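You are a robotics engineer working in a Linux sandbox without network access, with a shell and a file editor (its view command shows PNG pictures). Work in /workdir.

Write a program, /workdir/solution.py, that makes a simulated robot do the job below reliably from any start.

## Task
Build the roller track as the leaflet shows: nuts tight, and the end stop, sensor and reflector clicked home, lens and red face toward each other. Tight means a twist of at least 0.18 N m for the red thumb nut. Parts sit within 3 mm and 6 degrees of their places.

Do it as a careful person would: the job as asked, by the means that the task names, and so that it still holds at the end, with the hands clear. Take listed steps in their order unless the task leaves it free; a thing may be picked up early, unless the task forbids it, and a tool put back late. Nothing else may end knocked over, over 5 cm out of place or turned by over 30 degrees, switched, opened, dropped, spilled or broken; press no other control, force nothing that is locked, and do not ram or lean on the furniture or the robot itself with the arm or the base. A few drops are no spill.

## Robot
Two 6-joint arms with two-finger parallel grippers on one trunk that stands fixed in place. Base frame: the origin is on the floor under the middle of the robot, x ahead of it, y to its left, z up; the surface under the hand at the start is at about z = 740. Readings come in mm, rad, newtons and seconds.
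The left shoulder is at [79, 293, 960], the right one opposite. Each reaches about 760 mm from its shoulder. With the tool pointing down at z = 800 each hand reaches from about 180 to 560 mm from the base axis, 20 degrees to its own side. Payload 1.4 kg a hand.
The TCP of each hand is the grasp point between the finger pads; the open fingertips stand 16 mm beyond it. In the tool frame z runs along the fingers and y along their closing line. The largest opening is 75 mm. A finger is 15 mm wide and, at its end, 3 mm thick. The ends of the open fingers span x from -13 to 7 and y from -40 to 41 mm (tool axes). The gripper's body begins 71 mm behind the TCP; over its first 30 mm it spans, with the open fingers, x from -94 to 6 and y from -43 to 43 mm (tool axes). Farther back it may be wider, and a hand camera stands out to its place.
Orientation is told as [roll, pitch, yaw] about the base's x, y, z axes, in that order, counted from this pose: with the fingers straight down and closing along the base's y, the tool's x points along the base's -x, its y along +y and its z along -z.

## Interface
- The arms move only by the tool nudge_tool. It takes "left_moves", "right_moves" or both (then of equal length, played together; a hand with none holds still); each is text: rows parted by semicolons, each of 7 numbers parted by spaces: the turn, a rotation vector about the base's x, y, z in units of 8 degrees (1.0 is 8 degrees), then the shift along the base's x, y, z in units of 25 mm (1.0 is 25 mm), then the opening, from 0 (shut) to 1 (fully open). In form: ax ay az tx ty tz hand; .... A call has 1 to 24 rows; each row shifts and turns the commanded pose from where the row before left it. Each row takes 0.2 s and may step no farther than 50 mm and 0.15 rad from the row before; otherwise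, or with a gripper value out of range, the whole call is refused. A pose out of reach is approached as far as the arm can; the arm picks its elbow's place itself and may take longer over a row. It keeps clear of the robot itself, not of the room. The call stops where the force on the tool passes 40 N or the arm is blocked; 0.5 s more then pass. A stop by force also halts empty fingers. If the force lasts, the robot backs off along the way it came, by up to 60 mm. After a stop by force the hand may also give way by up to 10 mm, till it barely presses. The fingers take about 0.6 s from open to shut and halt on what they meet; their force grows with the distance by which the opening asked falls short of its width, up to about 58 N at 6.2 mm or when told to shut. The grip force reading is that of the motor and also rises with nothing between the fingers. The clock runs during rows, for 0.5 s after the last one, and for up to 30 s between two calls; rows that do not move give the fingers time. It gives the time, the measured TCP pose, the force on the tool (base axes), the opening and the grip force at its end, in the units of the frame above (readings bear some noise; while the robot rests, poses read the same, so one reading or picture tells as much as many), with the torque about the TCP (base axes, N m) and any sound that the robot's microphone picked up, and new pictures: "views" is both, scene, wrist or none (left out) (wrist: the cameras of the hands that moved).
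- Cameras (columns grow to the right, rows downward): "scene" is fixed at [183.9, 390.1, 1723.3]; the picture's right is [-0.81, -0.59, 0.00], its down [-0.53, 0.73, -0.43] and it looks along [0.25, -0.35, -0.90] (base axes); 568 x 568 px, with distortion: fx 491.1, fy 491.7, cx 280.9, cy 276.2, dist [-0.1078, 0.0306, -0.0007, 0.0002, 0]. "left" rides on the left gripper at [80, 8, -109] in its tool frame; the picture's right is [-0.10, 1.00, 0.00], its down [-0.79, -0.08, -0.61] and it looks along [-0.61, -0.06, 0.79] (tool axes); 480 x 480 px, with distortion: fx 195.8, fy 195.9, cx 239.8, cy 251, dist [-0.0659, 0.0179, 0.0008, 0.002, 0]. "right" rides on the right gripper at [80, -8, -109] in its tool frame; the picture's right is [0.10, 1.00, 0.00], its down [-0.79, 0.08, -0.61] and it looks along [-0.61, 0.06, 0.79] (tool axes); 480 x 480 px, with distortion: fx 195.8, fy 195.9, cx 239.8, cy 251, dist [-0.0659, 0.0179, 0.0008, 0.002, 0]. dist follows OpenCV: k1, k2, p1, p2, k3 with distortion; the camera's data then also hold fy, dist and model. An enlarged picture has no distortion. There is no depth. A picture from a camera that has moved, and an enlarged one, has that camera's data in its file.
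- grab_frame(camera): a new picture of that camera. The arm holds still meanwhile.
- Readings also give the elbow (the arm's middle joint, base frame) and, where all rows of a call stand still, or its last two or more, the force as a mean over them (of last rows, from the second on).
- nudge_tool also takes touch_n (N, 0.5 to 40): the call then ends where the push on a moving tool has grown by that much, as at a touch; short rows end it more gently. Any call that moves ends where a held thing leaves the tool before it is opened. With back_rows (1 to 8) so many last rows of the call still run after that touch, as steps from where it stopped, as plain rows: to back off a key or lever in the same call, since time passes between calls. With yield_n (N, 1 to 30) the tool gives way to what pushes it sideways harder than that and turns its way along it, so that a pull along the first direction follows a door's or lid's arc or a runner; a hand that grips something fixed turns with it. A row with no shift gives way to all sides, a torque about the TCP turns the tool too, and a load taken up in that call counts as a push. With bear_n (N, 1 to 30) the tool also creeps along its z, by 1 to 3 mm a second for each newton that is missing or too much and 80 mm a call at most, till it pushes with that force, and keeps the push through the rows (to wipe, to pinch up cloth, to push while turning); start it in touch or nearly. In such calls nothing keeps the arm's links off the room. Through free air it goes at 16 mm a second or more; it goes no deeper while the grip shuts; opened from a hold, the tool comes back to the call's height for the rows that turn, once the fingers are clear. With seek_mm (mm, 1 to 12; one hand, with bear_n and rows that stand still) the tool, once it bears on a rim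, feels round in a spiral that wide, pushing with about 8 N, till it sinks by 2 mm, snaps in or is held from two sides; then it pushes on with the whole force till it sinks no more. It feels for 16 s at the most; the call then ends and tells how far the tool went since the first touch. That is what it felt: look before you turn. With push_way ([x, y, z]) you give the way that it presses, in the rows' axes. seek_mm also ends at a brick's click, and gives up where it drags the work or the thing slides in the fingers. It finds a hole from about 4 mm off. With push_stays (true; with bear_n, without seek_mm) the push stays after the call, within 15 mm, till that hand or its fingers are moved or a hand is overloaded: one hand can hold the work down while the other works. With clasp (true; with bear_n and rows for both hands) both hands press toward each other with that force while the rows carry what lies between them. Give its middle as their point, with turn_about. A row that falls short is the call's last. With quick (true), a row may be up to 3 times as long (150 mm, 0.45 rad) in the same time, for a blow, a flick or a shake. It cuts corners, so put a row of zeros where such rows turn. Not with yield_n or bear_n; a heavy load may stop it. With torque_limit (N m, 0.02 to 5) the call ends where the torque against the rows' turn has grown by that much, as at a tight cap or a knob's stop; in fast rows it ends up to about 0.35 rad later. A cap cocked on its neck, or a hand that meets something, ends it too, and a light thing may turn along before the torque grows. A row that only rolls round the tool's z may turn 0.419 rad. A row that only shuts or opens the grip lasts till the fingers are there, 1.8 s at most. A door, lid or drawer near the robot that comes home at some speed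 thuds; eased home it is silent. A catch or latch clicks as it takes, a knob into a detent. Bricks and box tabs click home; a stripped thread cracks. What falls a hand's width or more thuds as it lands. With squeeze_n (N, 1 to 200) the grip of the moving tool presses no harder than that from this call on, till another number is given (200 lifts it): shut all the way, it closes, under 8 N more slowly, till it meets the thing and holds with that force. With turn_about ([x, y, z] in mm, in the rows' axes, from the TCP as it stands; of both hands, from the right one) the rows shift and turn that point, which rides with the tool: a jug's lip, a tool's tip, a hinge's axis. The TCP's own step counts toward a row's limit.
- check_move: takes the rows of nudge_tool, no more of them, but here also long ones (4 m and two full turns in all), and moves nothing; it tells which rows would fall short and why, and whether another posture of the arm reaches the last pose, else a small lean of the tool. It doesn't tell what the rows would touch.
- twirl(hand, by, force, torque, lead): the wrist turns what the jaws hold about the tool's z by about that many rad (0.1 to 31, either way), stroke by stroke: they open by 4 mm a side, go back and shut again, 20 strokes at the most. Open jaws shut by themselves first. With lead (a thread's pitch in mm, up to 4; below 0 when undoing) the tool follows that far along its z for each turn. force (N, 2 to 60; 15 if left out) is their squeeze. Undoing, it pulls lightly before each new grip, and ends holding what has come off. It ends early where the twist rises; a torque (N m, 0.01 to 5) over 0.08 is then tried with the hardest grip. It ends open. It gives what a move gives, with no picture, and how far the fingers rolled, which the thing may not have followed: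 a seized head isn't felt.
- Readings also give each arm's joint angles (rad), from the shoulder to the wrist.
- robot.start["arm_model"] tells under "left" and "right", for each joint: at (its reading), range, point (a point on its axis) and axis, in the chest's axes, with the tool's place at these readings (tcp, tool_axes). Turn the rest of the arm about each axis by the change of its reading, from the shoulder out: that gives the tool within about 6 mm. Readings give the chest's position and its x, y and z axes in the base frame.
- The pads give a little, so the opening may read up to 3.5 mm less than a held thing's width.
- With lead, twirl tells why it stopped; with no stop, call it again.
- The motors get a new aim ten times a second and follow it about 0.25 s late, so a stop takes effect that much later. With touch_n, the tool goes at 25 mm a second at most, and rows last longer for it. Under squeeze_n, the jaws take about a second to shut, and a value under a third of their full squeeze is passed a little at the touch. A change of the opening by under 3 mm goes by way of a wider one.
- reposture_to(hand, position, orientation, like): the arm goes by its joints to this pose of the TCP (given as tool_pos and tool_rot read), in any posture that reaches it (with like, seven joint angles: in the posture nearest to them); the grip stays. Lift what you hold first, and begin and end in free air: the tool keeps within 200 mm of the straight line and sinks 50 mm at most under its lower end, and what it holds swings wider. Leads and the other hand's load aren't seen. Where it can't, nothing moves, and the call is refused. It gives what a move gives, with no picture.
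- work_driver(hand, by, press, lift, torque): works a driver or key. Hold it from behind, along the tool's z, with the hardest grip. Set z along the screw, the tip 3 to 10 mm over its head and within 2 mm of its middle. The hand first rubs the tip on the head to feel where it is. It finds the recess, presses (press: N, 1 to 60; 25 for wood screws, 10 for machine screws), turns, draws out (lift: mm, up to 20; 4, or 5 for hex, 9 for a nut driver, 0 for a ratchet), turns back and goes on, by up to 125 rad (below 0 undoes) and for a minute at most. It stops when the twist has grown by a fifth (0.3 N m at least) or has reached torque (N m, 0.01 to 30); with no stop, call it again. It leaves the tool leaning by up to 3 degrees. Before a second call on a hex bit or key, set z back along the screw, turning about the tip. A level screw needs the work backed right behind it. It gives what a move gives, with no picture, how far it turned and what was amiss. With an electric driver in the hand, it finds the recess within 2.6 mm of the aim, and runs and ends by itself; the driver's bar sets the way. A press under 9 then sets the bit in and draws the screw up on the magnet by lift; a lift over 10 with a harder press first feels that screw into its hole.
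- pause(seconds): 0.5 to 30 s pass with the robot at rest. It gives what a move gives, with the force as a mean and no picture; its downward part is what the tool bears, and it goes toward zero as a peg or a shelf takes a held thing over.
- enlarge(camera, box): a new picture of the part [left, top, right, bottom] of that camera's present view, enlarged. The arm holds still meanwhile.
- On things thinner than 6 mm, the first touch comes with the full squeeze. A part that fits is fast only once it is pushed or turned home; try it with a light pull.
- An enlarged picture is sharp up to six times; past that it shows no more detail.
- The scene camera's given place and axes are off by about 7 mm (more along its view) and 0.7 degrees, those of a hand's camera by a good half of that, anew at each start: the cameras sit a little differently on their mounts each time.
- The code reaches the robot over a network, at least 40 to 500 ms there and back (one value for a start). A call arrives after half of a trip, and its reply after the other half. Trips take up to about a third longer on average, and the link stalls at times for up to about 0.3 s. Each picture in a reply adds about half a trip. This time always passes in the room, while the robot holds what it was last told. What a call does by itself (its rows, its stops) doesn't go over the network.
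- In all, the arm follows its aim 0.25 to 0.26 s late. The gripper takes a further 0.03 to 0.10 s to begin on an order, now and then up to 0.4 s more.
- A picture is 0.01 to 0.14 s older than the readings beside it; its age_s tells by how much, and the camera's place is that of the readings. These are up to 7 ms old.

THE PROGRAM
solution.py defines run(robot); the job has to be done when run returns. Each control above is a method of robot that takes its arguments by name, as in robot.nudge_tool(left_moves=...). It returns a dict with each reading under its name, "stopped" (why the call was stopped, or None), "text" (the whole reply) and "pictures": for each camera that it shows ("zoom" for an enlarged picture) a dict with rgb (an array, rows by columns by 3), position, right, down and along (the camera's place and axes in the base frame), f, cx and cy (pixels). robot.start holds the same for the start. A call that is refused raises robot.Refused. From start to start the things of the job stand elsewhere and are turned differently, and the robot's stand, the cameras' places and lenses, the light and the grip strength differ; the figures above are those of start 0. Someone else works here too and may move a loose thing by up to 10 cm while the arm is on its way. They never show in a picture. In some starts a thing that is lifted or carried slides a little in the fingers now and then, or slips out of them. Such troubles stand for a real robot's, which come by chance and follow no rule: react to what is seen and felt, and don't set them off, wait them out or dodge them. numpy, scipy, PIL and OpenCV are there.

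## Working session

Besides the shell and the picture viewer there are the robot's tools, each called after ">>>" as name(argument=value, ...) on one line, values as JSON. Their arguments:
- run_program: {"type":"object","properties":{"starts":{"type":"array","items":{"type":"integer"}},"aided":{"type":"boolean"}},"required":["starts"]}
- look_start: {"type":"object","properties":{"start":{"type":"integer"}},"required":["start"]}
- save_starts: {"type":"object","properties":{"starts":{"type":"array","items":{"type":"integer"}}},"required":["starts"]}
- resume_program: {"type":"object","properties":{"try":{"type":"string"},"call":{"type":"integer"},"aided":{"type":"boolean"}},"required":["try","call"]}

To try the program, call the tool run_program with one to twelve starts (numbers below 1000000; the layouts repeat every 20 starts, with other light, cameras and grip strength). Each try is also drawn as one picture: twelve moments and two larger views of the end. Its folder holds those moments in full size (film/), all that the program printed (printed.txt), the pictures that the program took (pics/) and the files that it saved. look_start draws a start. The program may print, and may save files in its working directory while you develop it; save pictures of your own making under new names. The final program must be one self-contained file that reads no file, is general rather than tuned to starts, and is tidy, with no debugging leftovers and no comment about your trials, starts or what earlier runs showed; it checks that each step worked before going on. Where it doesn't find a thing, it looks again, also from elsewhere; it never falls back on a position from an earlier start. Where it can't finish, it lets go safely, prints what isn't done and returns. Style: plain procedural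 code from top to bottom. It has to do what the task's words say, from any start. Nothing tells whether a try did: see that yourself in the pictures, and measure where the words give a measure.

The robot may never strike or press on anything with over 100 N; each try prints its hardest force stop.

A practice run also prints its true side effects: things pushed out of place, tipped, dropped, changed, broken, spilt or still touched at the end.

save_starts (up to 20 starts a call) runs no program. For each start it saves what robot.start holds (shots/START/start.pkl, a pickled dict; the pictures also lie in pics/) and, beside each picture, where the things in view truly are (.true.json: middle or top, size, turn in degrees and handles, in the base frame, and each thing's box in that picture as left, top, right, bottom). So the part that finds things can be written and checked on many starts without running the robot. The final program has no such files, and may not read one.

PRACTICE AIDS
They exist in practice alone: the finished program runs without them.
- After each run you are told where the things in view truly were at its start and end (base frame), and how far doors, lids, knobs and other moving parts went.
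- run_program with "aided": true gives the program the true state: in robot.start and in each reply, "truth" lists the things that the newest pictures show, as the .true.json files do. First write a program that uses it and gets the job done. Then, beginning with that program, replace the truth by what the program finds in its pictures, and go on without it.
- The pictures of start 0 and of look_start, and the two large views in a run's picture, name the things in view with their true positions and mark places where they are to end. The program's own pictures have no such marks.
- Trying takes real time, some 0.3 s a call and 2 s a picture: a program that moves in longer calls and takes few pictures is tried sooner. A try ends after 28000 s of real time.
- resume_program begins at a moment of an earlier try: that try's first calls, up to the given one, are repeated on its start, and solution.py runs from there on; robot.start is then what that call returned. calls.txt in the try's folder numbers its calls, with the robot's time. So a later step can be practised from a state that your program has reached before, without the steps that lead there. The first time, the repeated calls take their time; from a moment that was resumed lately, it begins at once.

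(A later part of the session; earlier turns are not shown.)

```bash
cd /workdir && cat src/g_survey.py
```

```text
# ---------------------------------------------------------------- finding things

MAP_X, MAP_Y, MAP_CELL = np.arange(240, 1000, 2.5), np.arange(-760, 760, 2.5), 2.5
SURVEY = ((372, 270, 1075, 0, 20, 0), (400, 190, 980, -40, 5, -25), (450, 170, 920, -5, 30, -50), (350, 180, 930, -25, 30, 25),
          (480, 290, 960, -25, 0, -70), (460, 380, 980, -10, 25, 30), (380, 440, 990, 5, 15, -15))


# For each kind: the colours and the height of its top, that top's size, and the turns to try.
KINDS = {'plate': ((GREY,), 12, (339, 215), (0, 180)),
         'holder': ((WOOD,), 6, (190, 70), (0, 180)),
         'cradle': ((WOOD, ORANGE, GREY), 20, (256, 124), (0, 180)),
         'rail': ((BLUE,), 22, (280, 18), (0,)),
         'strip': ((YELLOW,), 8, (280, 17), (0,)),
         'nut': ((RED,), 10, (24, 24), (0,)),
         'steel': ((GREY,), 9, (104, 16), (0,)),
         'orange': ((ORANGE,), 9, (104, 18), (0,)),
         'stop': ((BLACK,), 50, (50, 10), (0,)),
         'reflector': ((BLACK, RED), 66, (23, 12), (0, 180)),
         'sensor': ((YELLOW,), 66, (22, 22), (0, 30, 60))}
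ROLLERS = ('steel', 'orange')
MODELS = {'plate': plate_model(), 'holder': holder_model(), 'cradle': cradle_model(), 'rail': rail_model(),
          'strip': strip_model(), 'nut': nut_model(), 'sensor': sensor_model(), 'stop': stop_model(),
          'reflector': reflector_model(), 'steel': roller_model(GREY), 'orange': roller_model(ORANGE)}
STANDS = ('plate', 'holder', 'cradle')
LOOSE = ('rail 1', 'rail 2', 'strip 1', 'strip 2', 'sensor', 'nut 1', 'nut 2', 'nut 3', 'nut 4')


def kind_of(name):
    return name.split()[0]


def riders(name):
    return [thing for thing in things() if frames[thing]['parent'] == name]


def hit_mask(view, bodies):
    """A coarse mask of the pixels that show these bodies."""
    grid = np.stack(np.meshgrid(*(np.arange(2, size, 5) for size in view['size'])), -1)
    hits = cast_rays(rays(view, grid).reshape(-1, 3), bodies)[3].reshape(grid.shape[:2]) >= 0
    return cv2.resize(hits.astype(np.uint8), tuple(view['size'].tolist()))


def unhidden(view):
    """A mask of the pixels that no arm hides."""
    if 'unhidden' not in view:
        view['unhidden'] = 1 - cv2.dilate(hit_mask(view, view['bodies']), np.ones((11, 11)))
    return view['unhidden']


def covered(view, pieces):
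    """A mask of the pixels within the outlines of pieces, each of which is a frame and points of it."""
    mask = np.zeros(view['light'].shape, np.uint8)
    for name, points in pieces:
        pixels = pixels_of(view, name, points)
        if len(pixels):
            outline = cv2.convexHull(np.round(pixels).astype(np.int32))
            cv2.fillConvexPoly(mask, outline, 1)
            cv2.polylines(mask, [outline], True, 1, 5)
    return mask


def evidence(view, colours):
    """A map of how much a view shows these colours, and a mask of where no arm or known thing accounts for them."""
    maps, pieces = {colour: view['maps'][colour] for colour in colours}, []
    for thing in things():
        model, stand = frames[thing]['model'], frames[thing]['parent']
        if thing == 'plate':
            pieces += [(thing, solid['corners']) for solid in model['solids'][1:]]
        elif model['colours'] & set(colours) and (stand not in ('cradle', 'holder') or frames[stand]['model']):
            pieces.append((thing, model['points'][::3]))
    if GREY in colours and 'plate' in things():    # on the plate, steel shows by its shading alone
        points = MODELS['plate']['points']
        plate = covered(view, [('plate', points[points[:, 2] == PLATE_TOP])])
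        shading = ramp(cv2.morphologyEx(view['light'], cv2.MORPH_GRADIENT, np.ones((5, 5))), 0.06, 0.15)
        table = hit_mask(view, [(frames['table']['model'], relative('table', view['frame']))])
        bars = covered(view, [(bar, frames[bar]['model']['points'][::3]) for bar in things('rail') + things('strip')])
        maps[GREY] = maps[GREY] * (cv2.erode(table & 1 - plate, np.ones((7, 7))) + shading * cv2.erode(plate & 1 - bars, np.ones((15, 15))))
    return np.max(list(maps.values()), axis=0).astype(np.float32), (unhidden(view) * (1 - covered(view, pieces))).astype(np.float32)


def top_view(views, colours, height):
    """A map of how much the views agree to see these colours at a height above the table."""
    cells = np.stack([*np.meshgrid(MAP_X[::4], MAP_Y[::4], indexing='ij'), np.zeros((len(MAP_X) // 4, len(MAP_Y) // 4))], -1)
    cells += (1.5 * MAP_CELL, 1.5 * MAP_CELL, where('table')[2, 3] + height)
    total, weights = 0, 0
    for view in views:
        camera = where(view['frame'])
        seen = apply(inverse(camera), cells)
        pixels = project(view, seen)
        usable = inside(view, pixels, 2) & (seen[..., 2] > 0.4 * np.linalg.norm(seen, axis=2))
        sharpness = ((camera[2, 3] - cells[..., 2]) / (seen ** 2).sum(2) * 300) ** 2
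        weight = cv2.erode(usable.astype(np.uint8), np.ones((3, 3))) * np.minimum(sharpness, 0.6)
        weight, pixels = (cv2.resize(a.astype(np.float32), None, fx=4, fy=4) for a in (weight, pixels))
        shown, open_to_view = evidence(view, colours)
        weight = weight * lookup(open_to_view, pixels)
        total = total + weight * lookup(shown, pixels)
        weights = weights + weight
    return total / (weights + 0.02)


def map_cells(T, length, width):
    """The cells of the map within a rectangle round the pose T."""
    x, y = MAP_X[:, None] - T[0, 3], MAP_Y[None] - T[1, 3]
    return (np.abs(x * T[0, 0] + y * T[1, 0]) < length / 2) & (np.abs(x * T[0, 1] + y * T[1, 1]) < width / 2)


def best_rectangle(image, length, width, rim):
    """The score and pose of the rectangle that is fullest inside and emptiest round its rim."""
    best = 0.0, np.eye(4)
    half = int(np.hypot(length / 2 + rim, width / 2 + rim) / MAP_CELL) + 1
    x, y = MAP_CELL * np.mgrid[-half:half + 1, -half:half + 1]
    for yaw in np.arange(0, 180, 3 if length > 5 * width else 6 if length > width else 180):
        c, s = rot_z(yaw)[:2, 0]
        outside = np.maximum(np.abs(x * c + y * s) - length / 2, np.abs(y * c - x * s) - width / 2)
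        core, ring = ramp(outside, 1.5, -1.5), (outside > 2) & (outside < rim)
        score = cv2.filter2D(image, -1, (core / core.sum() - ring / ring.sum()).astype(np.float32), borderType=cv2.BORDER_CONSTANT)
        i, j = np.unravel_index(score.argmax(), score.shape)
        if score[i, j] > best[0]:
            best = score[i, j], shift(MAP_X[i], MAP_Y[j]) @ rot_z(yaw)
    return best


def best_views(views, name, count, points=None):
    """Those views that show a thing, or these points of a frame, largest."""
    points, sizes = (frames[name]['model']['points'] if points is None else points)[::5], []
    for view in views:
        pixels = pixels_of(view, name, points)
        pixels = pixels[inside(view, pixels)]
        shown = lookup(unhidden(view), pixels[None]).sum() / len(points) if len(pixels) else 0
        eye = where(view['frame'])[:3, 3] - apply(where(name), points).mean(0)
        sizes.append(shown * eye[2] / (eye @ eye))
    return [views[k] for k in np.argsort(sizes)[::-1][:count] if sizes[k] > max(sizes) / count]


def agreement(views, names, marks=0.0):
    """How much of the things' outlines their best views confirm; holes and marks count by the weight marks."""
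    fits = [try_fit(view, name) for name in names for view in best_views(views, name, 3)]
    found = np.array([mark for fit in fits for mark in fit['marks']])
    share = sum(fit['share'] * fit['count'] for fit in fits) / (5 + sum(fit['count'] for fit in fits))
    return share + marks * (found - 0.5).sum() / (len(found) + 5)


def lay(name, pose):
    """Enters a thing as lying on the table, roughly at this pose."""
    put(name, 'table', pose, LYING, MODELS[kind_of(name)])
    if name == 'plate':
        doubt(name, (15, 15, 0, 0, 0, 0.06))
    if name == 'sensor':
        doubt(name, (0, 0, 3, 0, 0, 0.2))
    if name == 'holder' and 'stop' not in frames:
        put('stop', name, shift(65, 0, 6) @ rot_z(90), (0.5, 0.5, 0.3, 0.02, 0.02, 0.02), MODELS['stop'])
        put('reflector', name, shift(-70, 0, 6) @ rot_z(-90), (0.5, 0.5, 0.3, 0.02, 0.02, 0.04), MODELS['reflector'])


def find(name, views, near=None):
    """Looks for a thing on the table, anywhere or near a place, and measures it in the views."""
    colours, height, (length, width), turns = KINDS[kind_of(name)]
    if name in frames:
        frames[name]['model'] = None
    image = top_view(views, colours, height)
    if near is not None:
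        image *= map_cells(near, length + 260, length + 260)
    note('map', name, image)
    for _ in range(3):
        score, pose = best_rectangle(image, length, width, 8 + width / 6)
        if score < 0.15:
            break
        pose, scores = shift(0, 0, height * (kind_of(name) in ROLLERS)) @ pose, []
        for turn in turns:
            lay(name, pose @ rot_z(turn))
            scores.append(agreement(views, [name] + riders(name)))
        note('candidate', name, score, pose, scores)
        if max(scores) > 0.5:
            lay(name, pose @ rot_z(turns[np.argmax(scores)]))
            for thing in [name] + riders(name):
                for view in best_views(views, thing, 14 if thing == 'plate' else 6):
                    measure(view, thing, view['frame'])
            return True
        frames[name]['model'] = None
        image *= ~map_cells(pose, length, width + 10)
    return False


def on_the_table(points, margin):
    """Which of these points are over the table, and so far from its edges."""
    planes = frames['table']['model']['solids'][0]['planes']
    sides = planes[np.abs(planes[:, 2]) < 0.5]
    return (apply(inverse(where('table')), points) @ sides[:, :3].T + sides[:, 3]).max(-1) < -margin


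def float_of(points):
    """How high the lowest of these points (or of each set of them) in the table's frame is above table or plate."""
    on_plate = np.all(np.abs(apply(relative('table', 'plate'), points)[..., :2]) < (165, 103), axis=-1)
    return (points[..., 2] - PLATE_TOP * on_plate).min(-1)


def poses_within(views, name, seed):
    """Poses of a thing round a seed, lying any way, that keep it within its colours in all these views; the best first."""
    model, (_, height, (length, _), _) = MODELS[kind_of(name)], KINDS[kind_of(name)]
    middle = height * UP * (kind_of(name) not in ROLLERS)
    points = model['points'][::len(model['points']) // 40] - middle
    points = np.vstack([points, points[::2] / 2])
    radii = np.sqrt(np.mean(points ** 2, axis=0) @ (1 - np.eye(3)))
    cameras, outsides = [relative('table', view['frame']) for view in views], []
    for view in views:
        shown, open_to_view = evidence(view, model['colours'] - {MARK})
        mask = (shown * open_to_view > 0.5).astype(np.uint8)
        outside = cv2.distanceTransform(1 - mask, cv2.DIST_L2, 3) - cv2.distanceTransform(mask, cv2.DIST_L2, 3)
        outsides.append(np.sqrt(np.maximum(np.where(open_to_view, outside, np.minimum(outside, 2)), -2) + 4))

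    def misfit(turns, places):
        placed = np.einsum('nij,pj->npi', turns, points) + places[:, None]
        outside = [lookup(image, project(view, apply(T, placed))).mean(1) for view, image, T in zip(views, outsides, cameras)]
        lowest = float_of(placed)
        return np.mean(outside, axis=0) + 0.05 * np.maximum(-lowest, 0) + 0.003 * lowest - 0.6 * np.abs(turns[:, 2]).max(1) ** 2

    random, count = np.random.default_rng(0), 80 if length > 100 else 200
    rolled = [(seed @ rot_x(roll))[:3, :3] for roll in np.linspace(0, 360, count)]
    turns = np.array(rolled) if length > 100 else Rotation.from_quat(random.normal(size=(count, 4))).as_matrix()
    places, misfits = np.tile(seed[:3, 3], (count, 1)), np.full(count, np.inf)
    for step in np.geomspace(6, 0.4, 400):
        twists = random.normal(0, np.minimum(step / radii, 0.15), (count, 3))
        tried = turns @ Rotation.from_rotvec(twists).as_matrix(), random.normal(places, step)
        scores = misfit(*tried)
        better = scores < misfits
        turns[better], places[better], misfits[better] = tried[0][better], tried[1][better], scores[better]
    poses = np.tile(np.eye(4), (count, 1, 1))
    poses[:, :3, :3], poses[:, :3, 3] = turns, places - turns @ middle
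    return [most_upright(name, pose) for pose in poses[np.argsort(misfits)]]


def most_upright(name, pose):
    """Of the poses in which a thing looks the same, the one that is nearest to upright."""
    if kind_of(name) in ROLLERS:
        return pose @ spin(0, np.arctan2(-pose[2, 1], pose[2, 2]))
    if kind_of(name) == 'nut':
        return pose @ spin(2, np.arctan2(pose[2, 1], pose[2, 0]) - np.pi / 2)
    if kind_of(name) in ('strip', 'stop') and pose[2, 2] < 0:
        return pose @ shift(0, 0, MODELS[kind_of(name)]['solids'][0]['corners'][:, 2].max()) @ rot_x(180)
    return pose


def supposing(name, pose, views):
    """How likely a thing lies near this pose, and the pose that the views give it then; the belief stays as it was."""
    model = MODELS[kind_of(name)]
    for _ in range(2):
        kept = [(entry, dict(entry)) for entry in (*frames.values(), *arms.values(), session)]
        session['cov'] = session['cov'].copy()
        put(name, 'table', pose, TUMBLED, model)
        for view in views:
            fit = try_fit(view, name)
            absorb(relative_slopes(name, view['frame']), fit['information'], fit['pull'])
        score, pose = agreement(views, [name], 0.25), frames[name]['pose']
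        for entry, before in kept:
            entry.update(before)
    lowest = float_of(apply(pose, model['points']))
    return score - 0.2 * ramp(lowest, -1.5, -6) - 0.08 * ramp(lowest, 1.5, 5) + 0.06 * ramp(pose[2, 2], 0.9, 1), pose


def place_found(name, pose):
    """Enters a part as lying flat on the table, or else as resting on whatever is nearest of table, plate and stands."""
    pose, model = most_upright(name, pose), MODELS[kind_of(name)]
    level = 9 * (kind_of(name) in ROLLERS)
    if pose[2, 2] > 0.98 and abs(pose[2, 3] - level) < 3 and apply(pose, model['points'])[:, 2].max() < model['points'][:, 2].max() + level + 4:
        lay(name, shift(*pose[:2, 3], level) @ rot_z(yaw_of(pose)))
        return
    put(name, 'table', pose, TUMBLED, model)
    for stand in ('plate', 'cradle') if kind_of(name) == 'steel' else ():
        if np.all(np.abs(relative(name, stand)[:2, 3]) < np.array(KINDS[stand][2]) / 2):
            tie(name, stand)


def find_tumbled(name, views, near=None):
    """Looks for a part that may lie any way up and on top of other things, and measures it in the views."""
    colours, _, (length, width), _ = KINDS[kind_of(name)]
    frames[name]['model'], guesses = None, [(0.5, None, None)]
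    cells = np.stack(np.meshgrid(MAP_X, MAP_Y, [TABLE], indexing='ij'), -1)[:, :, 0]
    area = on_the_table(cells, 0) * (1.0 if near is None else ramp(np.linalg.norm(cells - near[:3, 3], axis=2), length + 300, length / 2 + 60))
    images = {height: top_view(views, colours, height) for height in (8, 20, 32, 46, 62, 80)}
    for _ in range(3):
        seeds = [(*best_rectangle(image * area, length, width, 8 + width / 6), height) for height, image in images.items()]
        fullness, seed, height = max(seeds, key=lambda seed: seed[0])
        if fullness < 0.15 or max(guess[0] for guess in guesses) > 0.8:
            break
        area = area * ~map_cells(seed, length + 20, width + 20)
        best, tried = best_views(views, 'table', 4, apply(seed, MODELS[kind_of(name)]['points'])), []
        for pose in poses_within(best, name, shift(0, 0, height) @ seed) if len(best) > 1 else ():
            if len(tried) < 7 and all(pose[2, :3] @ T[2, :3] < 0.9 for T in tried):
                tried.append(pose)
                guesses.append((*supposing(name, pose, best), best))
                note('guess', name, fullness, height, pose[:3, 3], pose[2, :3], guesses[-1][0], guesses[-1][1][:3, 3], guesses[-1][1][2, :3])
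        if tried and kind_of(name) == 'steel' and tried[0][2, 2] > 0.85:    # among grey things its edges tell little
            guesses.append((0.35 + 0.35 * fullness, tried[0], best))
    _, pose, best = max(guesses, key=lambda guess: guess[0])
    if pose is not None:
        place_found(name, pose)
        for view in best:
            measure(view, name, view['frame'], ())
    return pose is not None


def find_rollers(views):
    """Tells the rollers in the cradle by their colour."""
    orange = top_view(views, (ORANGE,), 22)
    poses = [shift(x, 0, 20.3) @ rot_z(90) for x in CRADLE_NOTCHES]
    order = np.argsort([-orange[map_cells(where('cradle') @ pose, 80, 10)].mean() for pose in poses])
    names = ['orange 1', 'orange 2'] + [f'steel {k}' for k in range(1, 6)]
    for name, notch in zip(names, order):
        put(name, 'cradle', poses[notch], (0.6, 2, 0.2, 0.003, 0.001, 0.01), MODELS[kind_of(name)])
    for name in names:
        for view in best_views(views, name, 2):
            measure(view, name, view['frame'])


def find_table(views):
    green = cv2.morphologyEx((top_view(views, (GREEN,), 0) > 0.6).astype(np.uint8), cv2.MORPH_OPEN, np.ones((7, 7)))
    outline = max(cv2.findContours(green, cv2.RETR_EXTERNAL, cv2.CHAIN_APPROX_SIMPLE)[0], key=cv2.contourArea)
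    frames['table']['model'] = table_model(cv2.boxPoints(cv2.minAreaRect(outline))[:, ::-1] * MAP_CELL + (MAP_X[0], MAP_Y[0]))


def survey(hands=HANDS, aside=0):
    """Views of the whole table."""
    views = []
    for x, y, z, heading, pitch, roll in SURVEY:
        follow({hand: route(hand, tool_pose((x - aside, (y + aside) * SIDE[hand], z), heading * SIDE[hand], pitch + aside / 3,
                                            roll * SIDE[hand])) for hand in hands})
        views += [snap(hand) for hand in hands]
    return views


def overview(target):
    """Views of a place from several sides."""
    hand, poses = viewpoints(target, 3)
    views = []
    for pose in poses:
        travel(hand, pose)
        views.append(snap(hand))
        for stand in [stand for stand in STANDS if stand in things()]:
            measure(views[-1], stand)
    return views


def find_again(name):
    """Looks for a thing at its last place, round there or where it fell, and over the whole table.  Tells whether it has moved."""
    near, seek = session['lost'].setdefault(name, where(name)), find if name in STANDS else find_tumbled
    views = overview(np.r_[near[:2, 3], TABLE + 15])
    moved = name not in things() or sum(bool(measure(view, name, view['frame'], ())) for view in views) < 2
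    if moved:
        session['faced'].discard(name)
        if not (seek(name, views, near) or seek(name, survey()) and seek(name, overview(where(name)[:3, 3]), where(name))):
            raise Trouble(f'the {name} is lost')
    del session['lost'][name]
    note('FOUND', name, moved, where(name)[:3, 3], where(name)[2, :3])
    return moved


def find_everything():
    for aside in (0, 30):
        views = survey(HANDS, aside)
        for view in views[:4]:
            measure_fingers(view)
        if 'plate' in things() or find('plate', views):
            find_table(views)
            for name in ('holder', 'cradle') + LOOSE:
                if name not in things() and find(name, views) and name == 'cradle':
                    find_rollers(views)
        missing = [name for name in STANDS + LOOSE if name not in things()]
        if not missing:
            return
    raise Trouble('not found: ' + ', '.join(missing))
```

```bash
cd /workdir && cat src/h_plan.py
```

```text
# ---------------------------------------------------------------- planning grips and places

def clearance(model, points):
    """About the least distance from the points to a model; below zero inside it."""
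    least = 1e3
    for solid in model['solids']:
        near = points[((points - solid['centre']) ** 2).sum(1) < (solid['reach'] + 45) ** 2]
        if len(near) and 'planes' in solid:
            least = min(least, (near @ solid['planes'][:, :3].T + solid['planes'][:, 3]).max(1).min())
        elif len(near):
            along = (near - solid['centre']) @ solid['axis']
            out = np.linalg.norm(near - solid['centre'] - along[:, None] * solid['axis'], axis=1)
            least = min(least, np.maximum(np.abs(along) - solid['half'], out - solid['radius']).min())
    return least


def room(model, T, but=()):
    """How near a model at the pose T comes to each thing round it."""
    points, gaps = apply(T, model['points'][::4]), {}
    for name in things():
        if name not in but:
            pose, shape = where(name), frames[name]['model']
            theirs = apply(pose, shape['points'][::4])
            if np.all(theirs.min(0) < points.max(0) + 45) and np.all(theirs.max(0) > points.min(0) - 45):
                gaps[name] = min(clearance(shape, apply(inverse(pose), points)), clearance(model, apply(inverse(T), theirs)))
    return gaps


def hand_room(T, opening, but, lift=90):
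    """How near the hand comes to each thing on its way down to the tool pose T."""
    model = gripper_model(opening)
    gaps = {'table': apply(T, model['points'])[:, 2].min() - where('table')[2, 3]}
    for height in np.arange(0, lift + 1, 30):
        for name, distance in room(model, out_of(T, height), but).items():
            gaps[name] = min(distance, gaps.get(name, 1e3))
    return gaps


def make_grip(point, turn, pitch, back, width, final=False, cost=0.0, spare=6):
    """A way to hold a thing at a point of it, which lies by back beyond the TCP."""
    pose = shift(*point) @ rot_z(turn) @ rot_y(-pitch) @ TOOL_DOWN @ shift(0, 0, -back)
    return {'taken': pose, 'held': pose, 'pitch': pitch, 'width': width, 'opening': width + 2 * spare,
            'loose': width + 2 * spare, 'final': final, 'cost': cost + (pitch / 50) ** 2}


def bar_grips(height, back, offset):
    """Across a rail or strip; the final ones leave a hole in sight of the hand's camera."""
    grips = [make_grip((-offset * way, 0, height), 90 - 90 * way, pitch, back, 16, True) for way in (1, -1) for pitch in range(0, 41, 10)]
    return grips + [make_grip((x, 0, height), turn, pitch, back, 16, cost=0.5 + abs(x) / 40)
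                    for x in (0, 30, -30, 60, -60) for turn in (0, 180) for pitch in (0, 15, 30, 40, 50)]


def tooth_grips(teeth, pitches, back=13, cost=1.0):
    """With the fingers in the notches on both sides of a rail's tooth."""
    return [make_grip((x, 0, 32), turn, pitch, back, 25.8, cost=cost + abs(x) / 40, spare=1.3)
            for x in teeth for turn in both(90) for pitch in pitches]


def rail_grips():
    """Rails that are too far to take across are fetched by a tooth, the farthest by its near half."""
    teeth = NOTCHES[1:] - 16
    return bar_grips(22, 6, 30) + tooth_grips(teeth, (*range(0, 61, 5), 63, 66)) + tooth_grips(teeth, (64, 67, 70), 18, 3)


def strip_grips():
    """A strip that is just too far is taken with the hand leaning a little; it turns flat to the pads."""
    grips = bar_grips(8, 12, 48)
    bases = [grip for grip in grips if grip['final'] and grip['pitch'] <= 20]
    bases += [make_grip((x, 0, 8), turn, pitch, 12, 16, cost=2) for x in (0, 90, -90) for turn in (0, 180) for pitch in (0, 15)]
    for grip, lean in product(bases, (-13, -7, 7, 13)):
        held = shift(0, 0, abs(lean) / 9) @ grip['held']
        grips.append({**grip, 'held': held, 'taken': shift(0, 0, 8) @ rot_x(lean) @ shift(0, 0, -8) @ held, 'opening': 25,
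                      'cost': grip['cost'] + abs(lean) / 4})
    return grips


def nut_grips():
    return [make_grip((0, 0, 9.5), turn, pitch, 11, 25.4, pitch <= 30) for turn in range(0, 360, 15) for pitch in (0, 15, 30, 40, 47, 52)]


def roller_grips():
    """A roller is round, so the hand may lean aside by more when it sets it down than when it takes it."""
    grips = [make_grip((0, 0, 0), turn, pitch, 7, 18, True, spare=3.5) for turn in (0, 180) for pitch in (0, 10, 20, 30)]
    return [{**grip, 'taken': rot_x(before) @ grip['held'], 'held': rot_x(after) @ grip['held'], 'loose': 22.5,
             'cost': grip['cost'] + (before / 25) ** 2 + (after / 30) ** 2}
            for grip in grips for before in (0, 15, -15) for after in range(-30, 31, 10)]


def post_grips(point, widths, skews=(0,)):
    """Round the head of a standing thing, whose widths across the ways of closing are given; it turns flat to the pads."""
    grips = [make_grip(point, turn, pitch, 6, width, pitch <= 30, spare=7) for turn, width in widths.items()
             for pitch in (0, 10, 20, 30, 45, 55, 65, 72)]
    return [{**grip, 'taken': rot_z(skew) @ grip['held'], 'opening': grip['opening'] + abs(skew) / 4, 'cost': grip['cost'] + abs(skew) / 10}
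            for grip in grips for skew in skews]


GRIPS = {'rail': rail_grips(), 'strip': strip_grips(), 'nut': nut_grips(), 'steel': roller_grips(), 'orange': roller_grips(),
         'sensor': post_grips((0, 0, 66), {0: 20, 180: 20, 90: 22.8, -90: 22.8}, (0, 15, -15, 30, -30)),
         'reflector': post_grips((0.5, 0, 68), {0: 22.8, 180: 22.8, 90: 10.7, -90: 10.7}),
         'stop': post_grips((0, 0, 48), {0: 8, 180: 8})}


def side_grips(middle, back, width, spare):
    """Across a rail or strip that lies on its side; middle is the height of its middle when upright."""
    grips = [make_grip((x, 0, 1), turn, pitch, back, width, cost=abs(x) / 40, spare=spare)
             for x in (16, -16, 48, -48) for turn in (0, 180) for pitch in (0, 15, 30, 40)]
    return [{**grip, 'taken': T @ grip['taken'], 'held': T @ grip['held']}
            for grip in grips for T in (shift(0, 0, middle) @ rot_x(roll) for roll in both(90))]


def slant_grips(point, widths, pitches, backs):
    """From the side or from below, and only as deep as the table allows."""
    return [{**make_grip(point, turn, pitch, back, width), 'cost': back / 4 - 2}
            for turn, width in widths.items() for pitch in pitches for back in backs]


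# For things that have fallen over: further grips, and the ways to set them down halfway to upright.
SLANTS = [sign * pitch for sign in (1, -1) for pitch in (42, 50, 58, 66, 78, 90, 105)]
ODD_GRIPS = {'rail': tooth_grips(both(16), (-55, -50, -45, -40, -30, -15, 55, 60, 66), 14) + side_grips(17, 11, 34, 6),
             'strip': side_grips(6, 13, 12, 3), 'steel': [], 'orange': [],
             'nut': slant_grips((0, 0, 9), {90: 25.4, -90: 25.4}, range(-180, 180, 6), (11, 14.5)),
             'sensor': slant_grips((0, 0, 66), {0: 20, 180: 20, 90: 22.8, -90: 22.8}, SLANTS, (11,)),
             'reflector': slant_grips((0.5, 0, 68), {0: 22.8, 180: 22.8, 90: 10.7, -90: 10.7}, SLANTS, (11, 15.5)),
             'stop': slant_grips((0, 0, 46), {90: 50, -90: 50}, SLANTS, (11, 16.5)) + slant_grips((0, 0, 46), {0: 8, 180: 8}, SLANTS, (8,))}
ODD_GRIPS['rail'] += [{**grip, 'taken': T @ grip['taken'], 'held': T @ grip['held']}
                      for grip in bar_grips(22, 6, 30) for T in [shift(0, 0, RAIL_HEIGHT) @ rot_x(180)] if not grip['final']]
HALFWAY = {kind: [rot_x(90), rot_x(-90)] + [rot_y(90), rot_y(-90)] * (kind in ('sensor', 'reflector')) for kind in ODD_GRIPS}
HALFWAY['strip'] = [rot_x(38), rot_x(-38)]
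RAKE_STROKE = 80
RAKE_GRIPS = [make_grip((-100 * way, 0, 8), 90 - 90 * way, pitch, 12, 16) for way in (1, -1) for pitch in range(10, 51, 5)]


def hold_costs(hand, poses, grips, how, lift=25):
    """For each pose of a thing and each grip, how awkward it is to have the thing 'taken' or 'held' there and above."""
    tools = np.array(poses)[:, None] @ np.array([grip[how] for grip in grips])
    costs = np.maximum(strain(hand, tools), strain(hand, shift(0, 0, lift) @ tools)) + [grip['cost'] / 2 for grip in grips]
    for k, grip in enumerate(grips):
        corners = np.vstack([solid['corners'] for solid in gripper_model(grip['opening' if how == 'taken' else 'loose'])['solids']])
        costs[(tools[:, k, 2, :3] @ corners.T).min(1) + tools[:, k, 2, 3] < where('table')[2, 3], k] = np.inf
    return costs


def holdable(name, pose, grip, how):
    return min(hand_room(pose @ grip[how], grip['opening' if how == 'taken' else 'loose'], [name]).values()) > 0.5


def holds(name, poses, grips, how, lift, most):
    """Ways to hold a thing at any of these poses, as (cost, hand, grip): the best first, and at most so many of a pitch."""
    options = []
    for hand in HANDS:
        costs = hold_costs(hand, poses, grips, how, lift)
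        options += [(costs[:, k].min(), hand, grip, poses[costs[:, k].argmin()]) for k, grip in enumerate(grips)]
    found = []
    for cost, hand, grip, pose in sorted(options, key=lambda option: option[0]):
        alike = sum(option[1] == hand and option[2]['pitch'] == grip['pitch'] for option in found)
        if cost < np.inf and alike < most and holdable(name, pose, grip, how):
            found.append((cost, hand, grip))
    return found


def has_fallen(name):
    return where(name)[2, 2] < 0.9 and kind_of(name) not in ROLLERS


def final_grips(name):
    return [grip for grip in GRIPS[kind_of(name)] if grip['final']]


def direct_plan(name, endings, pose, limit=np.inf):
    """The hand and grip that take a thing from this pose straight to one of the endings, or None."""
    firsts = np.array([hold_costs(hand, [pose], [grip], 'taken')[0, 0] for _, hand, grip in endings])
    for k in np.argsort(firsts + [2 * ending[0] for ending in endings]):
        if firsts[k] < limit and holdable(name, pose, endings[k][2], 'taken'):
            return endings[k][1:]
    return None


def lowest_of(name, pose):
    return apply(pose, MODELS[kind_of(name)]['points'])[:, 2].min()


def aloft(name, pose):
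    """Whether a thing at this pose is up on the plate or on what is built there."""
    return lowest_of(name, pose) > where('table')[2, 3] + 6


def spots(name, tilts):
    """Poses in which a thing might be set down: upright, or else with one of these tilts."""
    level, turns = where('table')[2, 3], range(0, 360, 15)
    rests = [shift(0, 0, level - lowest_of(name, tilt) + 2 * (0.1 < tilt[2, 2] < 0.9)) @ tilt for tilt in tilts or [np.eye(4)]]
    poses = [shift(x, y) @ T for T in [rot_z(turn) @ rest for turn in turns for rest in rests]
             for x in range(310, 620, 20) for y in range(-560, 561, 20 * len(rests))]
    if kind_of(name) == 'rail' and not tilts:
        poses += [where('plate') @ shift(-5, y, PLATE_TOP) @ rot_z(turn) for y in (0, 15, -15) for turn in (0, 180)]
    strips = [thing for thing in session['fitted'] if kind_of(thing) == 'strip']
    if kind_of(name) == 'nut' and len(strips) == 2 and not tilts:
        poses += [where(strip) @ shift(x, 0, STRIP_HEIGHT) @ rot_z(turn) for strip in strips for x in range(-80, 81, 20) for turn in turns]
    return np.array(poses)


def free_spot(name, pose, keep_out):
    """Whether a thing can lie at this pose, well clear of others and of the spaces keep_out."""
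    model = frames[name]['model']
    if any(clearance(space, apply(pose, model['points'][::4])) < 30 for space in keep_out):
        return False
    if aloft(name, pose):
        return min(room(model, shift(0, 0, 20) @ pose, [name]).values(), default=1e3) > 12
    return on_the_table(apply(pose, model['points'][::4]), 20).all() and min(room(model, pose, [name]).values(), default=1e3) > 22


def best_spot(name, beginnings, endings, keep_out=(), tilts=()):
    """The hand, grip and spot to set a thing down with one of the beginnings, so that one of the endings can take it up."""
    poses, firsts, seconds = spots(name, tilts), [], []
    for options, costs, how in ((beginnings, firsts, 'held'), (endings, seconds, 'taken')):
        costs += [cost + hold_costs(hand, poses, [grip], how)[:, 0] for cost, hand, grip in options]
    firsts, seconds = np.array(firsts), np.array(seconds)
    totals = firsts.min(0) + seconds.min(0) + np.linalg.norm(poses[:, :3, 3] - where(name)[:3, 3], axis=1) / 400
    tested = {}
    for k in np.argsort(totals)[:np.isfinite(totals).sum()]:
        key = (*poses[k, :3, 3], 0 if kind_of(name) == 'nut' else round(yaw_of(poses[k])) % 180, *poses[k, :2, 2].round(1))
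        if key not in tested:
            tested[key] = free_spot(name, poses[k], keep_out)
        _, hand, grip = beginnings[firsts[:, k].argmin()]
        if tested[key] and holdable(name, poses[k], grip, 'held') and holdable(name, poses[k], endings[seconds[:, k].argmin()][2], 'taken'):
            return hand, grip, poses[k]
    return None


def any_grip(grips):
    return [(0, hand, grip) for hand in HANDS for grip in grips]


def parking(name, beginnings, endings=(), keep_out=()):
    """A hand, grip and spot for a thing: where the endings can take it, or else upright anywhere, or else halfway to upright."""
    righting = [grip for grip in ODD_GRIPS[kind_of(name)] if grip['held'][2, 2] < -0.3 and abs(grip['pitch']) > 35]
    return (endings and best_spot(name, beginnings, endings, keep_out) or best_spot(name, beginnings, any_grip(final_grips(name)), keep_out)
            or has_fallen(name) and best_spot(name, beginnings, any_grip(righting) or beginnings, keep_out, HALFWAY[kind_of(name)]))


def lookouts(hand, tool, bodies, targets):
    """Poses of the other hand from which its camera sees the targets across the view of this hand's camera, the best first."""
    eyes, poses = camera_poses(other(hand), targets.mean(0), (22, 28, 34, 42, 50, 62), (280, 330, 380, 440))
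    scores = 0
    for target in targets:
        shown = [cast_rays(unit(eyes - point), [(model, shift(*-point) @ T) for model, T in bodies])[3] < 0
                 for point in target + np.array([(0, 0, -8), (0, 0, -4), (15, 0, 0), (-15, 0, 0), (0, 15, 0), (0, -15, 0)])]
        across = np.linalg.norm(np.cross(unit(eyes - target), unit(apply(tool, (80, 0, -109)) - target)), axis=1)
        scores = scores + np.sqrt(np.mean(shown, axis=0) * 300 / np.linalg.norm(eyes - target, axis=1)) * across / len(targets)
    return poses[np.argsort(0.08 * strain(other(hand), poses) - scores)]


def swept(name, goal, margin=0):
    """A model, in the base frame, of the space that a thing passes through as it slides to the pose goal."""
    model, points = new_model(), frames[name]['model']['points']
    model['points'] = np.vstack([apply(T, points) for T in (where(name), goal)])
    outline = model['points'][ConvexHull(model['points'][:, :2]).vertices, :2]
    outline += margin * unit(outline - outline.mean(0))
    add_hull(model, [(x, y, TABLE + z) for x, y in outline for z in (-20, 100)], GREY)
    return model


def movable(names):
    return all(name in LOOSE and name not in session['fitted'] for name in names)


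def hindering(tool, name):
    """What shut fingertips at a thing would meet besides it."""
    return [thing for thing, distance in hand_room(tool, 0, [name], 30).items() if distance < (0.5 if thing == 'table' else 4)]


def drag_plans(name):
    """Ways to draw a far strip or rail nearer with shut fingertips, the best first, as (hand, tool pose, way).

    It is hooked from behind; an upright rail is pressed on its top, and has to go aslant lest it tips."""
    pose, plans = where(name), []
    points = apply(pose, frames[name]['model']['points'])
    middle = (points.min(0) + points.max(0)) / 2
    for hand in HANDS:
        inward, across = toward_shoulder(hand, pose), unit(np.cross(UP, pose[:3, 0]))
        across *= np.sign(across @ inward)
        ways, back, tip = [across], across, middle - (np.ptp(points @ across) / 2 + 5) * across
        if kind_of(name) == 'rail' and not has_fallen(name):
            ways, back, tip = [unit(across + 1.7 * sign * pose[:3, 0]) for sign in (1, -1)], inward, apply(pose, (12, 0, RAIL_HEIGHT + 2)) - 4 * across
        for roll in both(90):
            tools = [tool_pose(tip, np.degrees(np.arctan2(-back[1], -back[0])), pitch, roll) @ shift(0, 0, -16) for pitch in range(8, 72, 3)]
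            costs = strain(hand, np.array(tools)) + (np.arange(8, 72, 3) / 50) ** 2
            usable = [k for k in np.nonzero(costs < np.inf)[0][:7] if movable(hindering(tools[k], name))]
            for k in {*usable[:1], *sorted(usable, key=lambda k: costs[k])[:1]}:
                plans += [(costs[k] - 2 * way @ inward, hand, tools[k], way) for way in ways]
    return [plan[1:] for plan in sorted(plans, key=lambda plan: plan[0])]


def rake_plans(name, stick):
    """Ways to draw a far nut nearer with the end of a strip, the best first, as (cost, hand, grip, the strip's pose, way)."""
    plans = []
    for hand, heading, side, grip in product(HANDS, range(0, 360, 6), (1, -1), RAKE_GRIPS):
        far_end = -np.sign(grip['held'][0, 3])
        pose = shift(*where(name)[:3, 3]) @ rot_z(heading) @ shift(-108 * far_end, -27 * side, 3)
        way = side * pose[:3, 1]
        gain = way @ toward_shoulder(hand, where(name))
        if gain > 0.45 and reach_of(hand, (pose @ grip['held'])[:3, 3]) < 700:
            cost = hold_costs(hand, [pose, shift(*RAKE_STROKE * way) @ pose], [grip], 'held').max()
            plans += [(cost - 4 * gain, hand, grip, pose, way)] * bool(cost < np.inf)
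    found = []
    for cost, hand, grip, pose, way in sorted(plans, key=lambda plan: plan[0]):
        gaps = [room(MODELS['strip'], shift(*k * RAKE_STROKE * way) @ pose, [name, stick]) for k in (0, 0.5, 1)]
        gaps += [hand_room(shift(*k * RAKE_STROKE * way) @ pose @ grip['held'], 16, [stick], 0) for k in (0, 1)]
        met = [(k, thing) for k, near in enumerate(gaps) for thing, distance in near.items() if distance < 5 and thing != 'table']
        if all(k in (1, 2) and kind_of(thing) == 'nut' for k, thing in met):
            found.append((cost, hand, grip, pose, way))
        if len(found) == 12:
            break
    return found
```

```bash
cd /workdir && cat src/i_handle.py src/j_bring.py
```

```text
# ---------------------------------------------------------------- taking up and setting down

WEIGHTS = {'rail': 1.6, 'steel': 2.0, 'orange': 0.5, 'strip': 0.6, 'nut': 0.1, 'sensor': 0.2, 'reflector': 0.2, 'stop': 0.3}


def look(hand, *names):
    """Measures things with a hand's camera.  Tells whether the last one is as expected (None if out of sight)."""
    view = snap(hand)
    return [measure(view, name) for name in names][-1]


def landmarks():
    return ['plate'] + [name for name in session['fitted'] if kind_of(name) in ('rail', 'strip')]


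def check_place(hand, name):
    """Makes sure that a thing, or at least the stand that it is in, is where it was."""
    stand, view, here = frames[name]['parent'], snap(hand), where(hand)
    stands = stand != 'table' and measure(view, stand)
    if not measure(view, name, slacks=() if stands else (4, 10)) and not stands:
        if find_again(name if stand == 'table' else stand):
            raise Trouble(f'the {name} had moved')
        travel(hand, here)


def make_out(name):
    """Finds which way the sensor's lens or the reflector's red face looks, if that is not known yet."""
    if name not in ('sensor', 'reflector') or name in session['faced'] or has_fallen(name):
        return
    hand, poses = viewpoints(apply(where(name), (0, 0, 66)), 3)
    turns, scores, loosely = np.arange(0, 360, 30), np.zeros(12), (2, 2, 1, 0.01, 0.01, 0.15)
    for pose in poses:
        travel(hand, pose)
        check_place(hand, name)
        view, start, parent = zoom(hand, name), frames[name]['pose'], frames[name]['parent']
        for k, turn in enumerate(turns):
            put(name, parent, start @ rot_z(turn), loosely)
            fit = try_fit(view, name)
            scores[k] += likeness(view, frames[name]['model'], fit['pose'], YELLOW if name == 'sensor' else RED) + 0.2 * fit['share']
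        note('facing', name, scores)
        put(name, parent, start @ rot_z(turns[scores.argmax()]), loosely)
        measure(view, name)
        scores = np.roll(scores, -scores.argmax())
        if scores[0] > 0.12 + max(0.5, *scores[3:10]):
            break
    session['faced'].add(name)


def fingertips(T):
    return apply(T, [(x, 0, 16) for x in (-5.3, 5.7)])


def carry(hand, name):
    """From now on the hand holds this thing, or none."""
    arms[hand].update(holds=name, weight=WEIGHTS[kind_of(name)] if name else 0.0, loaded=True)


def take_up(hand, name, grip):
    """Takes a thing up and measures how it sits in the fingers."""
    def goal(height):
        return out_of(where(name) @ grip['taken'], height)

    over = apply(where(name), frames[name]['model']['points'])[:, 2].max() + 5 - fingertips(goal(0))[:, 2].min()
    leeway = (grip['opening'] - grip['width']) / 2
    note('take', hand, name, {k: v for k, v in grip.items() if k not in ('taken', 'held')}, where(name)[:3, 3], strain(hand, goal(0)))
    travel(hand, raised(hand, goal(over), 35), grip['opening'])
    check_place(hand, name)
    slide(hand, goal(over))
    check_place(hand, name)
    settle(hand, goal(over), [(0, 0, 12)], max(0.9, leeway / 3))
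    slide(hand, goal(0), 8)
    settle(hand, goal(0), [(0, 0, 12)], 1.5, upright=1, tries=3)
    note('miss', name, gap(inverse(goal(0)) @ where(hand), np.eye(4)))
    set_fingers({hand: 0}, squeeze_n=200)
    note('width', name, arms[hand]['width'])
    if abs(arms[hand]['width'] - grip['width'] + 0.7) > (2.4 if grip['final'] else 4.2):
        set_fingers({hand: grip['opening']})
        slide(hand, raised(hand, goal(over), 20))
        frames[name]['model'] = None
        find_again(name)
        raise Trouble(f'the fingers missed the {name}')
    in_stand = frames[name]['parent'] != 'table'
    arms[hand].update(grip=grip, origin=(frames[name]['parent'], frames[name]['pose']))
    tie(name, hand)
    frames[name]['pose'] = inverse(grip['held']) @ grip['taken'] @ frames[name]['pose']
    confine(name, inverse(grip['held']), (1, 0, 1, 0, 1, 0))
    doubt(name, (0.4, 0.3, 0.4, 0.012, 0.015, 0.008))
    carry(hand, name)
    if in_stand:
        slide(hand, shift(0, 0, 14) @ where(hand), 5)
    slide(hand, raised(hand, where(hand), 25), 8)
    look_at_held(hand)


def look_at_held(hand, *others):
    """Measures other things and then the held thing, which may have slid."""
    name, view = arms[hand]['holds'], snap(hand)
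    for thing in others:
        measure(view, thing)
    doubt(name, 0.15 * SLIDING)
    measure(view, name, slacks=() if kind_of(name) == 'steel' else (4, 10))    # reflections would mislead a wide search
    note('held', name, relative(name, hand))


def post_lookout(hand, pose, points):
    """Brings the other hand to where it can watch points of the held thing as that comes to this pose."""
    lookout, tool, model = other(hand), tool_for(hand, pose), frames[arms[hand]['holds']]['model']
    taken = np.vstack([skeleton(hand, joints_for(hand, T)) for T in (tool, where(hand), raised(hand, tool, 60))]
                      + [apply(pose, model['points'][::40])])
    for goal in lookouts(hand, tool, arm_bodies(hand, joints_for(hand, tool)) + [(model, shift(0, 0, 4) @ pose)], apply(pose, points)):
        way = np.linspace(true_joints(lookout), joints_for(lookout, goal), 5)[1:]
        if min(distance_matrix(skeleton(lookout, q), taken).min() for q in way) > 145:
            note('lookout', lookout, goal[:3, 3], apply(goal, (80, 0, -109)) - apply(pose, points).mean(0))
            follow({lookout: route(lookout, goal)})
            look(lookout, *landmarks())
            return


def look_across(hand, name):
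    """Measures a thing on the plate, enlarged, with the other hand's camera."""
    view = zoom(other(hand), name)
    return view and [measure(view, thing) for thing in landmarks() + [name]][-1]


def inspect(hand):
    """Measures the held thing against the plate with both hands' cameras."""
    look_at_held(hand, *landmarks())
    look_across(hand, arms[hand]['holds'])


def tool_for(hand, pose, height=0):
    """The tool's pose that has the held thing so high over this pose."""
    return shift(0, 0, height) @ pose @ inverse(relative(arms[hand]['holds'], hand))


def let_go(hand, parent):
    name = arms[hand]['holds']
    carry(hand, None)
    relax([hand])
    tie(name, parent)
    set_fingers({hand: arms[hand]['grip']['loose']})
    doubt(name, (1, 1, 1, 0.01, 0.01, 0.01))
    clear = out_of(where(hand), 20)
    follow({hand: line(hand, where(hand), clear) + line(hand, clear, raised(hand, clear, 25))}, 10)


def set_down(hand, pose):
    name = arms[hand]['holds']
    note('park', name, pose[:3, 3], yaw_of(pose), pose[2, :3])
    place = inverse(where('plate')) @ pose
    travel(hand, raised(hand, tool_for(hand, pose), 30))
    look_at_held(hand, *landmarks())
    if aloft(name, pose):
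        line_up(hand, place, [(0, 0, 0)], 5, 1.8)
        pose = where('plate') @ place
    else:
        slide(hand, tool_for(hand, pose, 5))
    for depth in (0, 6, 12):
        slide(hand, tool_for(hand, pose, -depth), 4, force=-2 * UP)
        note('landed', name, gap(where(name), pose))
        if where(name)[2, 3] > pose[2, 3] - depth - 4:
            break
    let_go(hand, 'table')
    lay(name, inverse(where('table')) @ pose)
    if has_fallen(name):
        frames[name]['model'] = None
    if has_fallen(name) or not look(hand, name):
        find_again(name)


def park(hand):
    """Sets down what a hand holds, wherever there is room."""
    name = arms[hand]['holds']
    held = inverse(relative(name, hand))
    plan = parking(name, [(0, hand, {**arms[hand]['grip'], 'held': shift(0, 0, 1) @ held, 'taken': held})])
    if not plan:
        raise Trouble(f'there is no room for the {name}')
    set_down(hand, plan[2])


def misses(name, place, points):
    """How far points of a thing are from where they belong, in the plate's axes."""
    return apply(relative(name, 'plate'), points) - apply(place, points)


def line_up(hand, place, points, height, tolerance):
    """Holds the thing so high over its place on the plate that the points are over theirs."""
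    name = arms[hand]['holds']
    for _ in range(4):
        goal = tool_for(hand, where('plate') @ place, height)
        if np.linalg.norm(gap(goal, where(hand))[:3]) > 6:
            slide(hand, goal)
        settle(hand, goal, apply(relative(name, hand), points), tolerance, tries=3)
        inspect(hand)
        miss = misses(name, place, points) - height * UP
        note('line', name, height, miss)
        if np.linalg.norm(miss * (1, 1, 0.3), axis=1).max() < 1.3 * tolerance:
            return


def drag(hand, name, tool, way, length):
    """Draws a thing a stroke nearer, with the shut fingertips or a held strip behind it, or the fingertips on top of it."""
    touch, stick = inverse(where(name)) @ tool, arms[hand]['holds']
    note('drag', hand, name, where(name)[:3, 3], way, length, np.degrees(np.arccos(-tool[2, 2])), strain(hand, tool))

    def goal(height):
        return shift(0, 0, height) @ where(name) @ touch

    travel(hand, raised(hand, goal(0), 45), 0)
    check_place(hand, name)
    slide(hand, goal(16))
    check_place(hand, name)
    settle(hand, goal(16), [(0, 0, 16)] + ([apply(inverse(tool), where(name)[:3, 3])] if stick else []), 1.8)
    force = -UP * (0.2 if stick else 5 if fingertips(tool)[:, 2].min() > TABLE + 25 else 0.5 + 2 * (tool[2, 2] > -0.75))
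    slide(hand, goal(0), 5, force)
    note('touch', name, gap(where(hand), goal(0)), arms[hand]['force'])
    slide(hand, shift(*length * way) @ goal(0), 7, force - 0.4 * force[2] * way)
    moved = (where(hand) - goal(0))[:3, 3] @ way - 5
    relax([hand])
    slide(hand, raised(hand, where(hand), 40))
    lay(name, shift(*moved * way) @ frames[name]['pose'])
    doubt(name, (5, 5, 0, 0, 0, 0.05))
    if not look(hand, name):
        find_again(name)
    note('dragged', name, moved, where(name)[:3, 3], yaw_of(where(name)))


# ---------------------------------------------------------------- bringing things within reach

STUDS = [(x, y) for x in both(STUD_X) for y in (STUD_Y, -STUD_Y)]
STUD_REACH, NUT_REACH, PLATE_FARTHEST = 510.0, 695.0, 445.0
EASY = 1.6


def in_the_way(name, goal):
    """The things that a thing would meet on its way over the table to the pose goal."""
    before = room(frames[name]['model'], where(name), [name])
    return [thing for thing, distance in room(swept(name, goal), np.eye(4), [name]).items()
            if distance < min(14, before.get(thing, 1e3) - 1)]


def draw_nearer(name, endings, keep_out):
    """One step toward drawing a far strip or rail in: a stroke, or clearing its way.  Tells whether there was any."""
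    @lru_cache
    def far_enough(*way):
        return next((k for k in (20, 40, 60) if direct_plan(name, endings, shift(*(k - 8) * np.array(way)) @ where(name), EASY)), 80)

    for clearing, (hand, tool, way) in product((False, True), drag_plans(name)):
        enough = far_enough(*way)
        for length in [k for k in range(enough, 19, -20) if strain(hand, shift(*k * way) @ tool) < np.inf]:
            obstacles = in_the_way(name, shift(*length * way) @ where(name))
            obstacles += [thing for k in (0, length / 2, length + 5) for thing in hindering(shift(*k * way) @ tool, name)]
            if not obstacles and (clearing or length >= min(enough, 40)):
                drag(hand, name, tool, way, length)
                return True
            if clearing and movable(obstacles):
                move_on(obstacles[0], (), [swept(name, shift(*200 * way) @ where(name)), *keep_out])
                return True
    return False


def move_on(name, endings, keep_out=()):
    """Brings a thing a step nearer to where one of the endings can take it up, and out of the spaces keep_out."""
    make_out(name)
    kind, fallen = kind_of(name), has_fallen(name)
    beginnings = holds(name, [where(name)], GRIPS[kind] + ODD_GRIPS[kind] * fallen, 'taken', 20, 2 + 2 * fallen)
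    far = not beginnings or (beginnings[0][0] > EASY + 0.5 and kind == 'strip' and not fallen)
    if far and kind in ('strip', 'rail') and len(keep_out) < 3 and draw_nearer(name, endings or any_grip(final_grips(name)), keep_out):
        return
    plan = beginnings and parking(name, beginnings, endings, keep_out)
    if plan:
        hand, grip, spot = plan
        take_up(hand, name, grip)
        set_down(hand, spot)
        return
    near = {thing: distance for thing, distance in room(frames[name]['model'], where(name), [name]).items() if movable([thing])}
    if not near or len(keep_out) > 2 or min(near.values()) > 45:
        raise Trouble(f'there is no way to fetch the {name}')
    move_on(min(near, key=near.get), (), [swept(name, where(name), 30), *keep_out])


def fetch(name, endings):
    """Takes a thing up with one of the endings; returns the hand."""
    for hand in HANDS:
        if arms[hand]['holds'] == name:
            if any(ending[1] == hand and np.allclose(ending[2]['held'], arms[hand]['grip']['held']) for ending in endings):
                return hand
            park(hand)
    for _ in range(12):
        make_out(name)
        plan = direct_plan(name, endings, where(name), EASY)
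        if not plan and kind_of(name) == 'strip' and not has_fallen(name) and draw_nearer(name, endings, ()):
            continue
        plan = plan or direct_plan(name, endings, where(name))
        if plan:
            take_up(plan[0], name, plan[1])
            return plan[0]
        move_on(name, endings)
    raise Trouble(f'the {name} does not come within reach')


def rake(name):
    """Draws a nut that no hand reaches nearer with a loose strip."""
    stick = min(things('strip'), key=lambda strip: reach_to(where(strip)[:3, 3]))
    plans = rake_plans(name, stick)
    if not plans:
        spare = max(things('strip'), key=lambda strip: strip != stick)
        move_on(spare, (), [swept(name, where(name), 200)])
        return
    hand = fetch(stick, [plan[:3] for plan in plans])
    for _, _, grip, pose, way in rake_plans(name, stick):
        if strain(hand, tool_for(hand, pose)) < np.inf and np.allclose(grip['held'][0, 3], arms[hand]['grip']['held'][0, 3], atol=30):
            drag(hand, name, tool_for(hand, pose), way, RAKE_STROKE)
            break
    park(hand)


def gather_nuts():
    """Brings all nuts within reach, while the strips are still loose."""
    for _ in range(8):
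        farthest = max(things('nut'), key=lambda nut: reach_to(where(nut)[:3, 3]))
        if reach_to(where(farthest)[:3, 3]) < NUT_REACH:
            return
        rake(farthest)


def plate_goal():
    """The first place on the plate's way toward the robot where the hands reach all of it."""
    for pull in range(0, 260, 5):
        goal = shift(-pull, 0, 0) @ where('plate')
        if goal[0, 3] < PLATE_FARTHEST and max(reach_to(apply(goal, (*stud, 0))) for stud in STUDS) < STUD_REACH:
            break
    return goal


def stud_grip(hand, poses):
    """The tool's pose in the plate's frame that best holds a near stud with the plate at these poses."""
    options = [make_grip((-SIDE[hand] * STUD_X, -STUD_Y, 48), 90, pitch, 6, 6) for pitch in range(0, 50, 5)]
    return options[np.minimum(hold_costs(hand, poses, options, 'taken'), 9).sum(0).argmin()]['taken']


def draw_plate(goal):
    """Draws the plate over the table by its two near studs."""
    start = where('plate')
    way = unit((goal - start)[:3, 3] * (1, 1, 0))
    grips = {hand: stud_grip(hand, [start]) for hand in HANDS}
    for height in (70, 35, 0):
        follow({hand: route(hand, shift(0, 0, height) @ where('plate') @ grips[hand]) for hand in HANDS}, 36 if height > 50 else 12, 26)
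        if not all([look(hand, 'plate') for hand in HANDS]):
            find_again('plate')
            raise Trouble('the plate had moved')
    set_fingers({hand: 0 for hand in HANDS}, squeeze_n=200)
    forces = {hand: 8.0 for hand in HANDS}
    for _ in range(12):
        now = where('plate')
        left = gap(goal, now) * (1, 1, 0, 0, 0, 1)
        note('plate', left, forces)
        if left[:3] @ way < 8:
            break
        aim = nudged(now, left * min(1, 40 / np.linalg.norm(left[:2])))
        held = {hand: relative(hand, 'plate') for hand in HANDS}
        goals = {hand: aim @ stud_grip(hand, [now, aim, shift(*70 * way) @ aim]) for hand in HANDS}
        follow({hand: line(hand, where(hand), goals[hand]) for hand in HANDS}, 6,
               pushes={hand: push_for(hand, forces[hand] * way) for hand in HANDS})
        forces = {hand: np.clip(forces[hand] + 0.12 * (goals[hand] - where(hand))[:3, 3] @ way, 3, 22) for hand in HANDS}
        moved = np.mean([apply(where(hand), (0, 0, 6)) - apply(now @ held[hand], (0, 0, 6)) for hand in HANDS], axis=0)
        lay('plate', shift(*moved[:2]) @ frames['plate']['pose'])
        for hand in HANDS:
            look(hand, 'plate')
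    relax(HANDS)
    set_fingers({hand: 26 for hand in HANDS})
    relax(HANDS)
    follow({hand: line(hand, where(hand), raised(hand, where(hand), 70)) for hand in HANDS}, 12)
    lay('plate', frames['plate']['pose'])
    doubt('plate', (0, 0, 0.4, 0, 0.004, 0))
    for hand in HANDS:
        look(hand, 'plate')


def bring_plate():
    goal = plate_goal()
    for _ in range(12):
        obstacles = [name for name in in_the_way('plate', goal) if name in LOOSE]
        if not obstacles:
            break
        move_on(obstacles[0], (), [swept('plate', goal)])
    if np.linalg.norm(gap(goal, where('plate'))[:2]) > 12:
        draw_plate(goal)
    if np.linalg.norm(gap(plate_goal(), where('plate'))[:2]) > 15:
        raise Trouble('the plate is still too far away')
```

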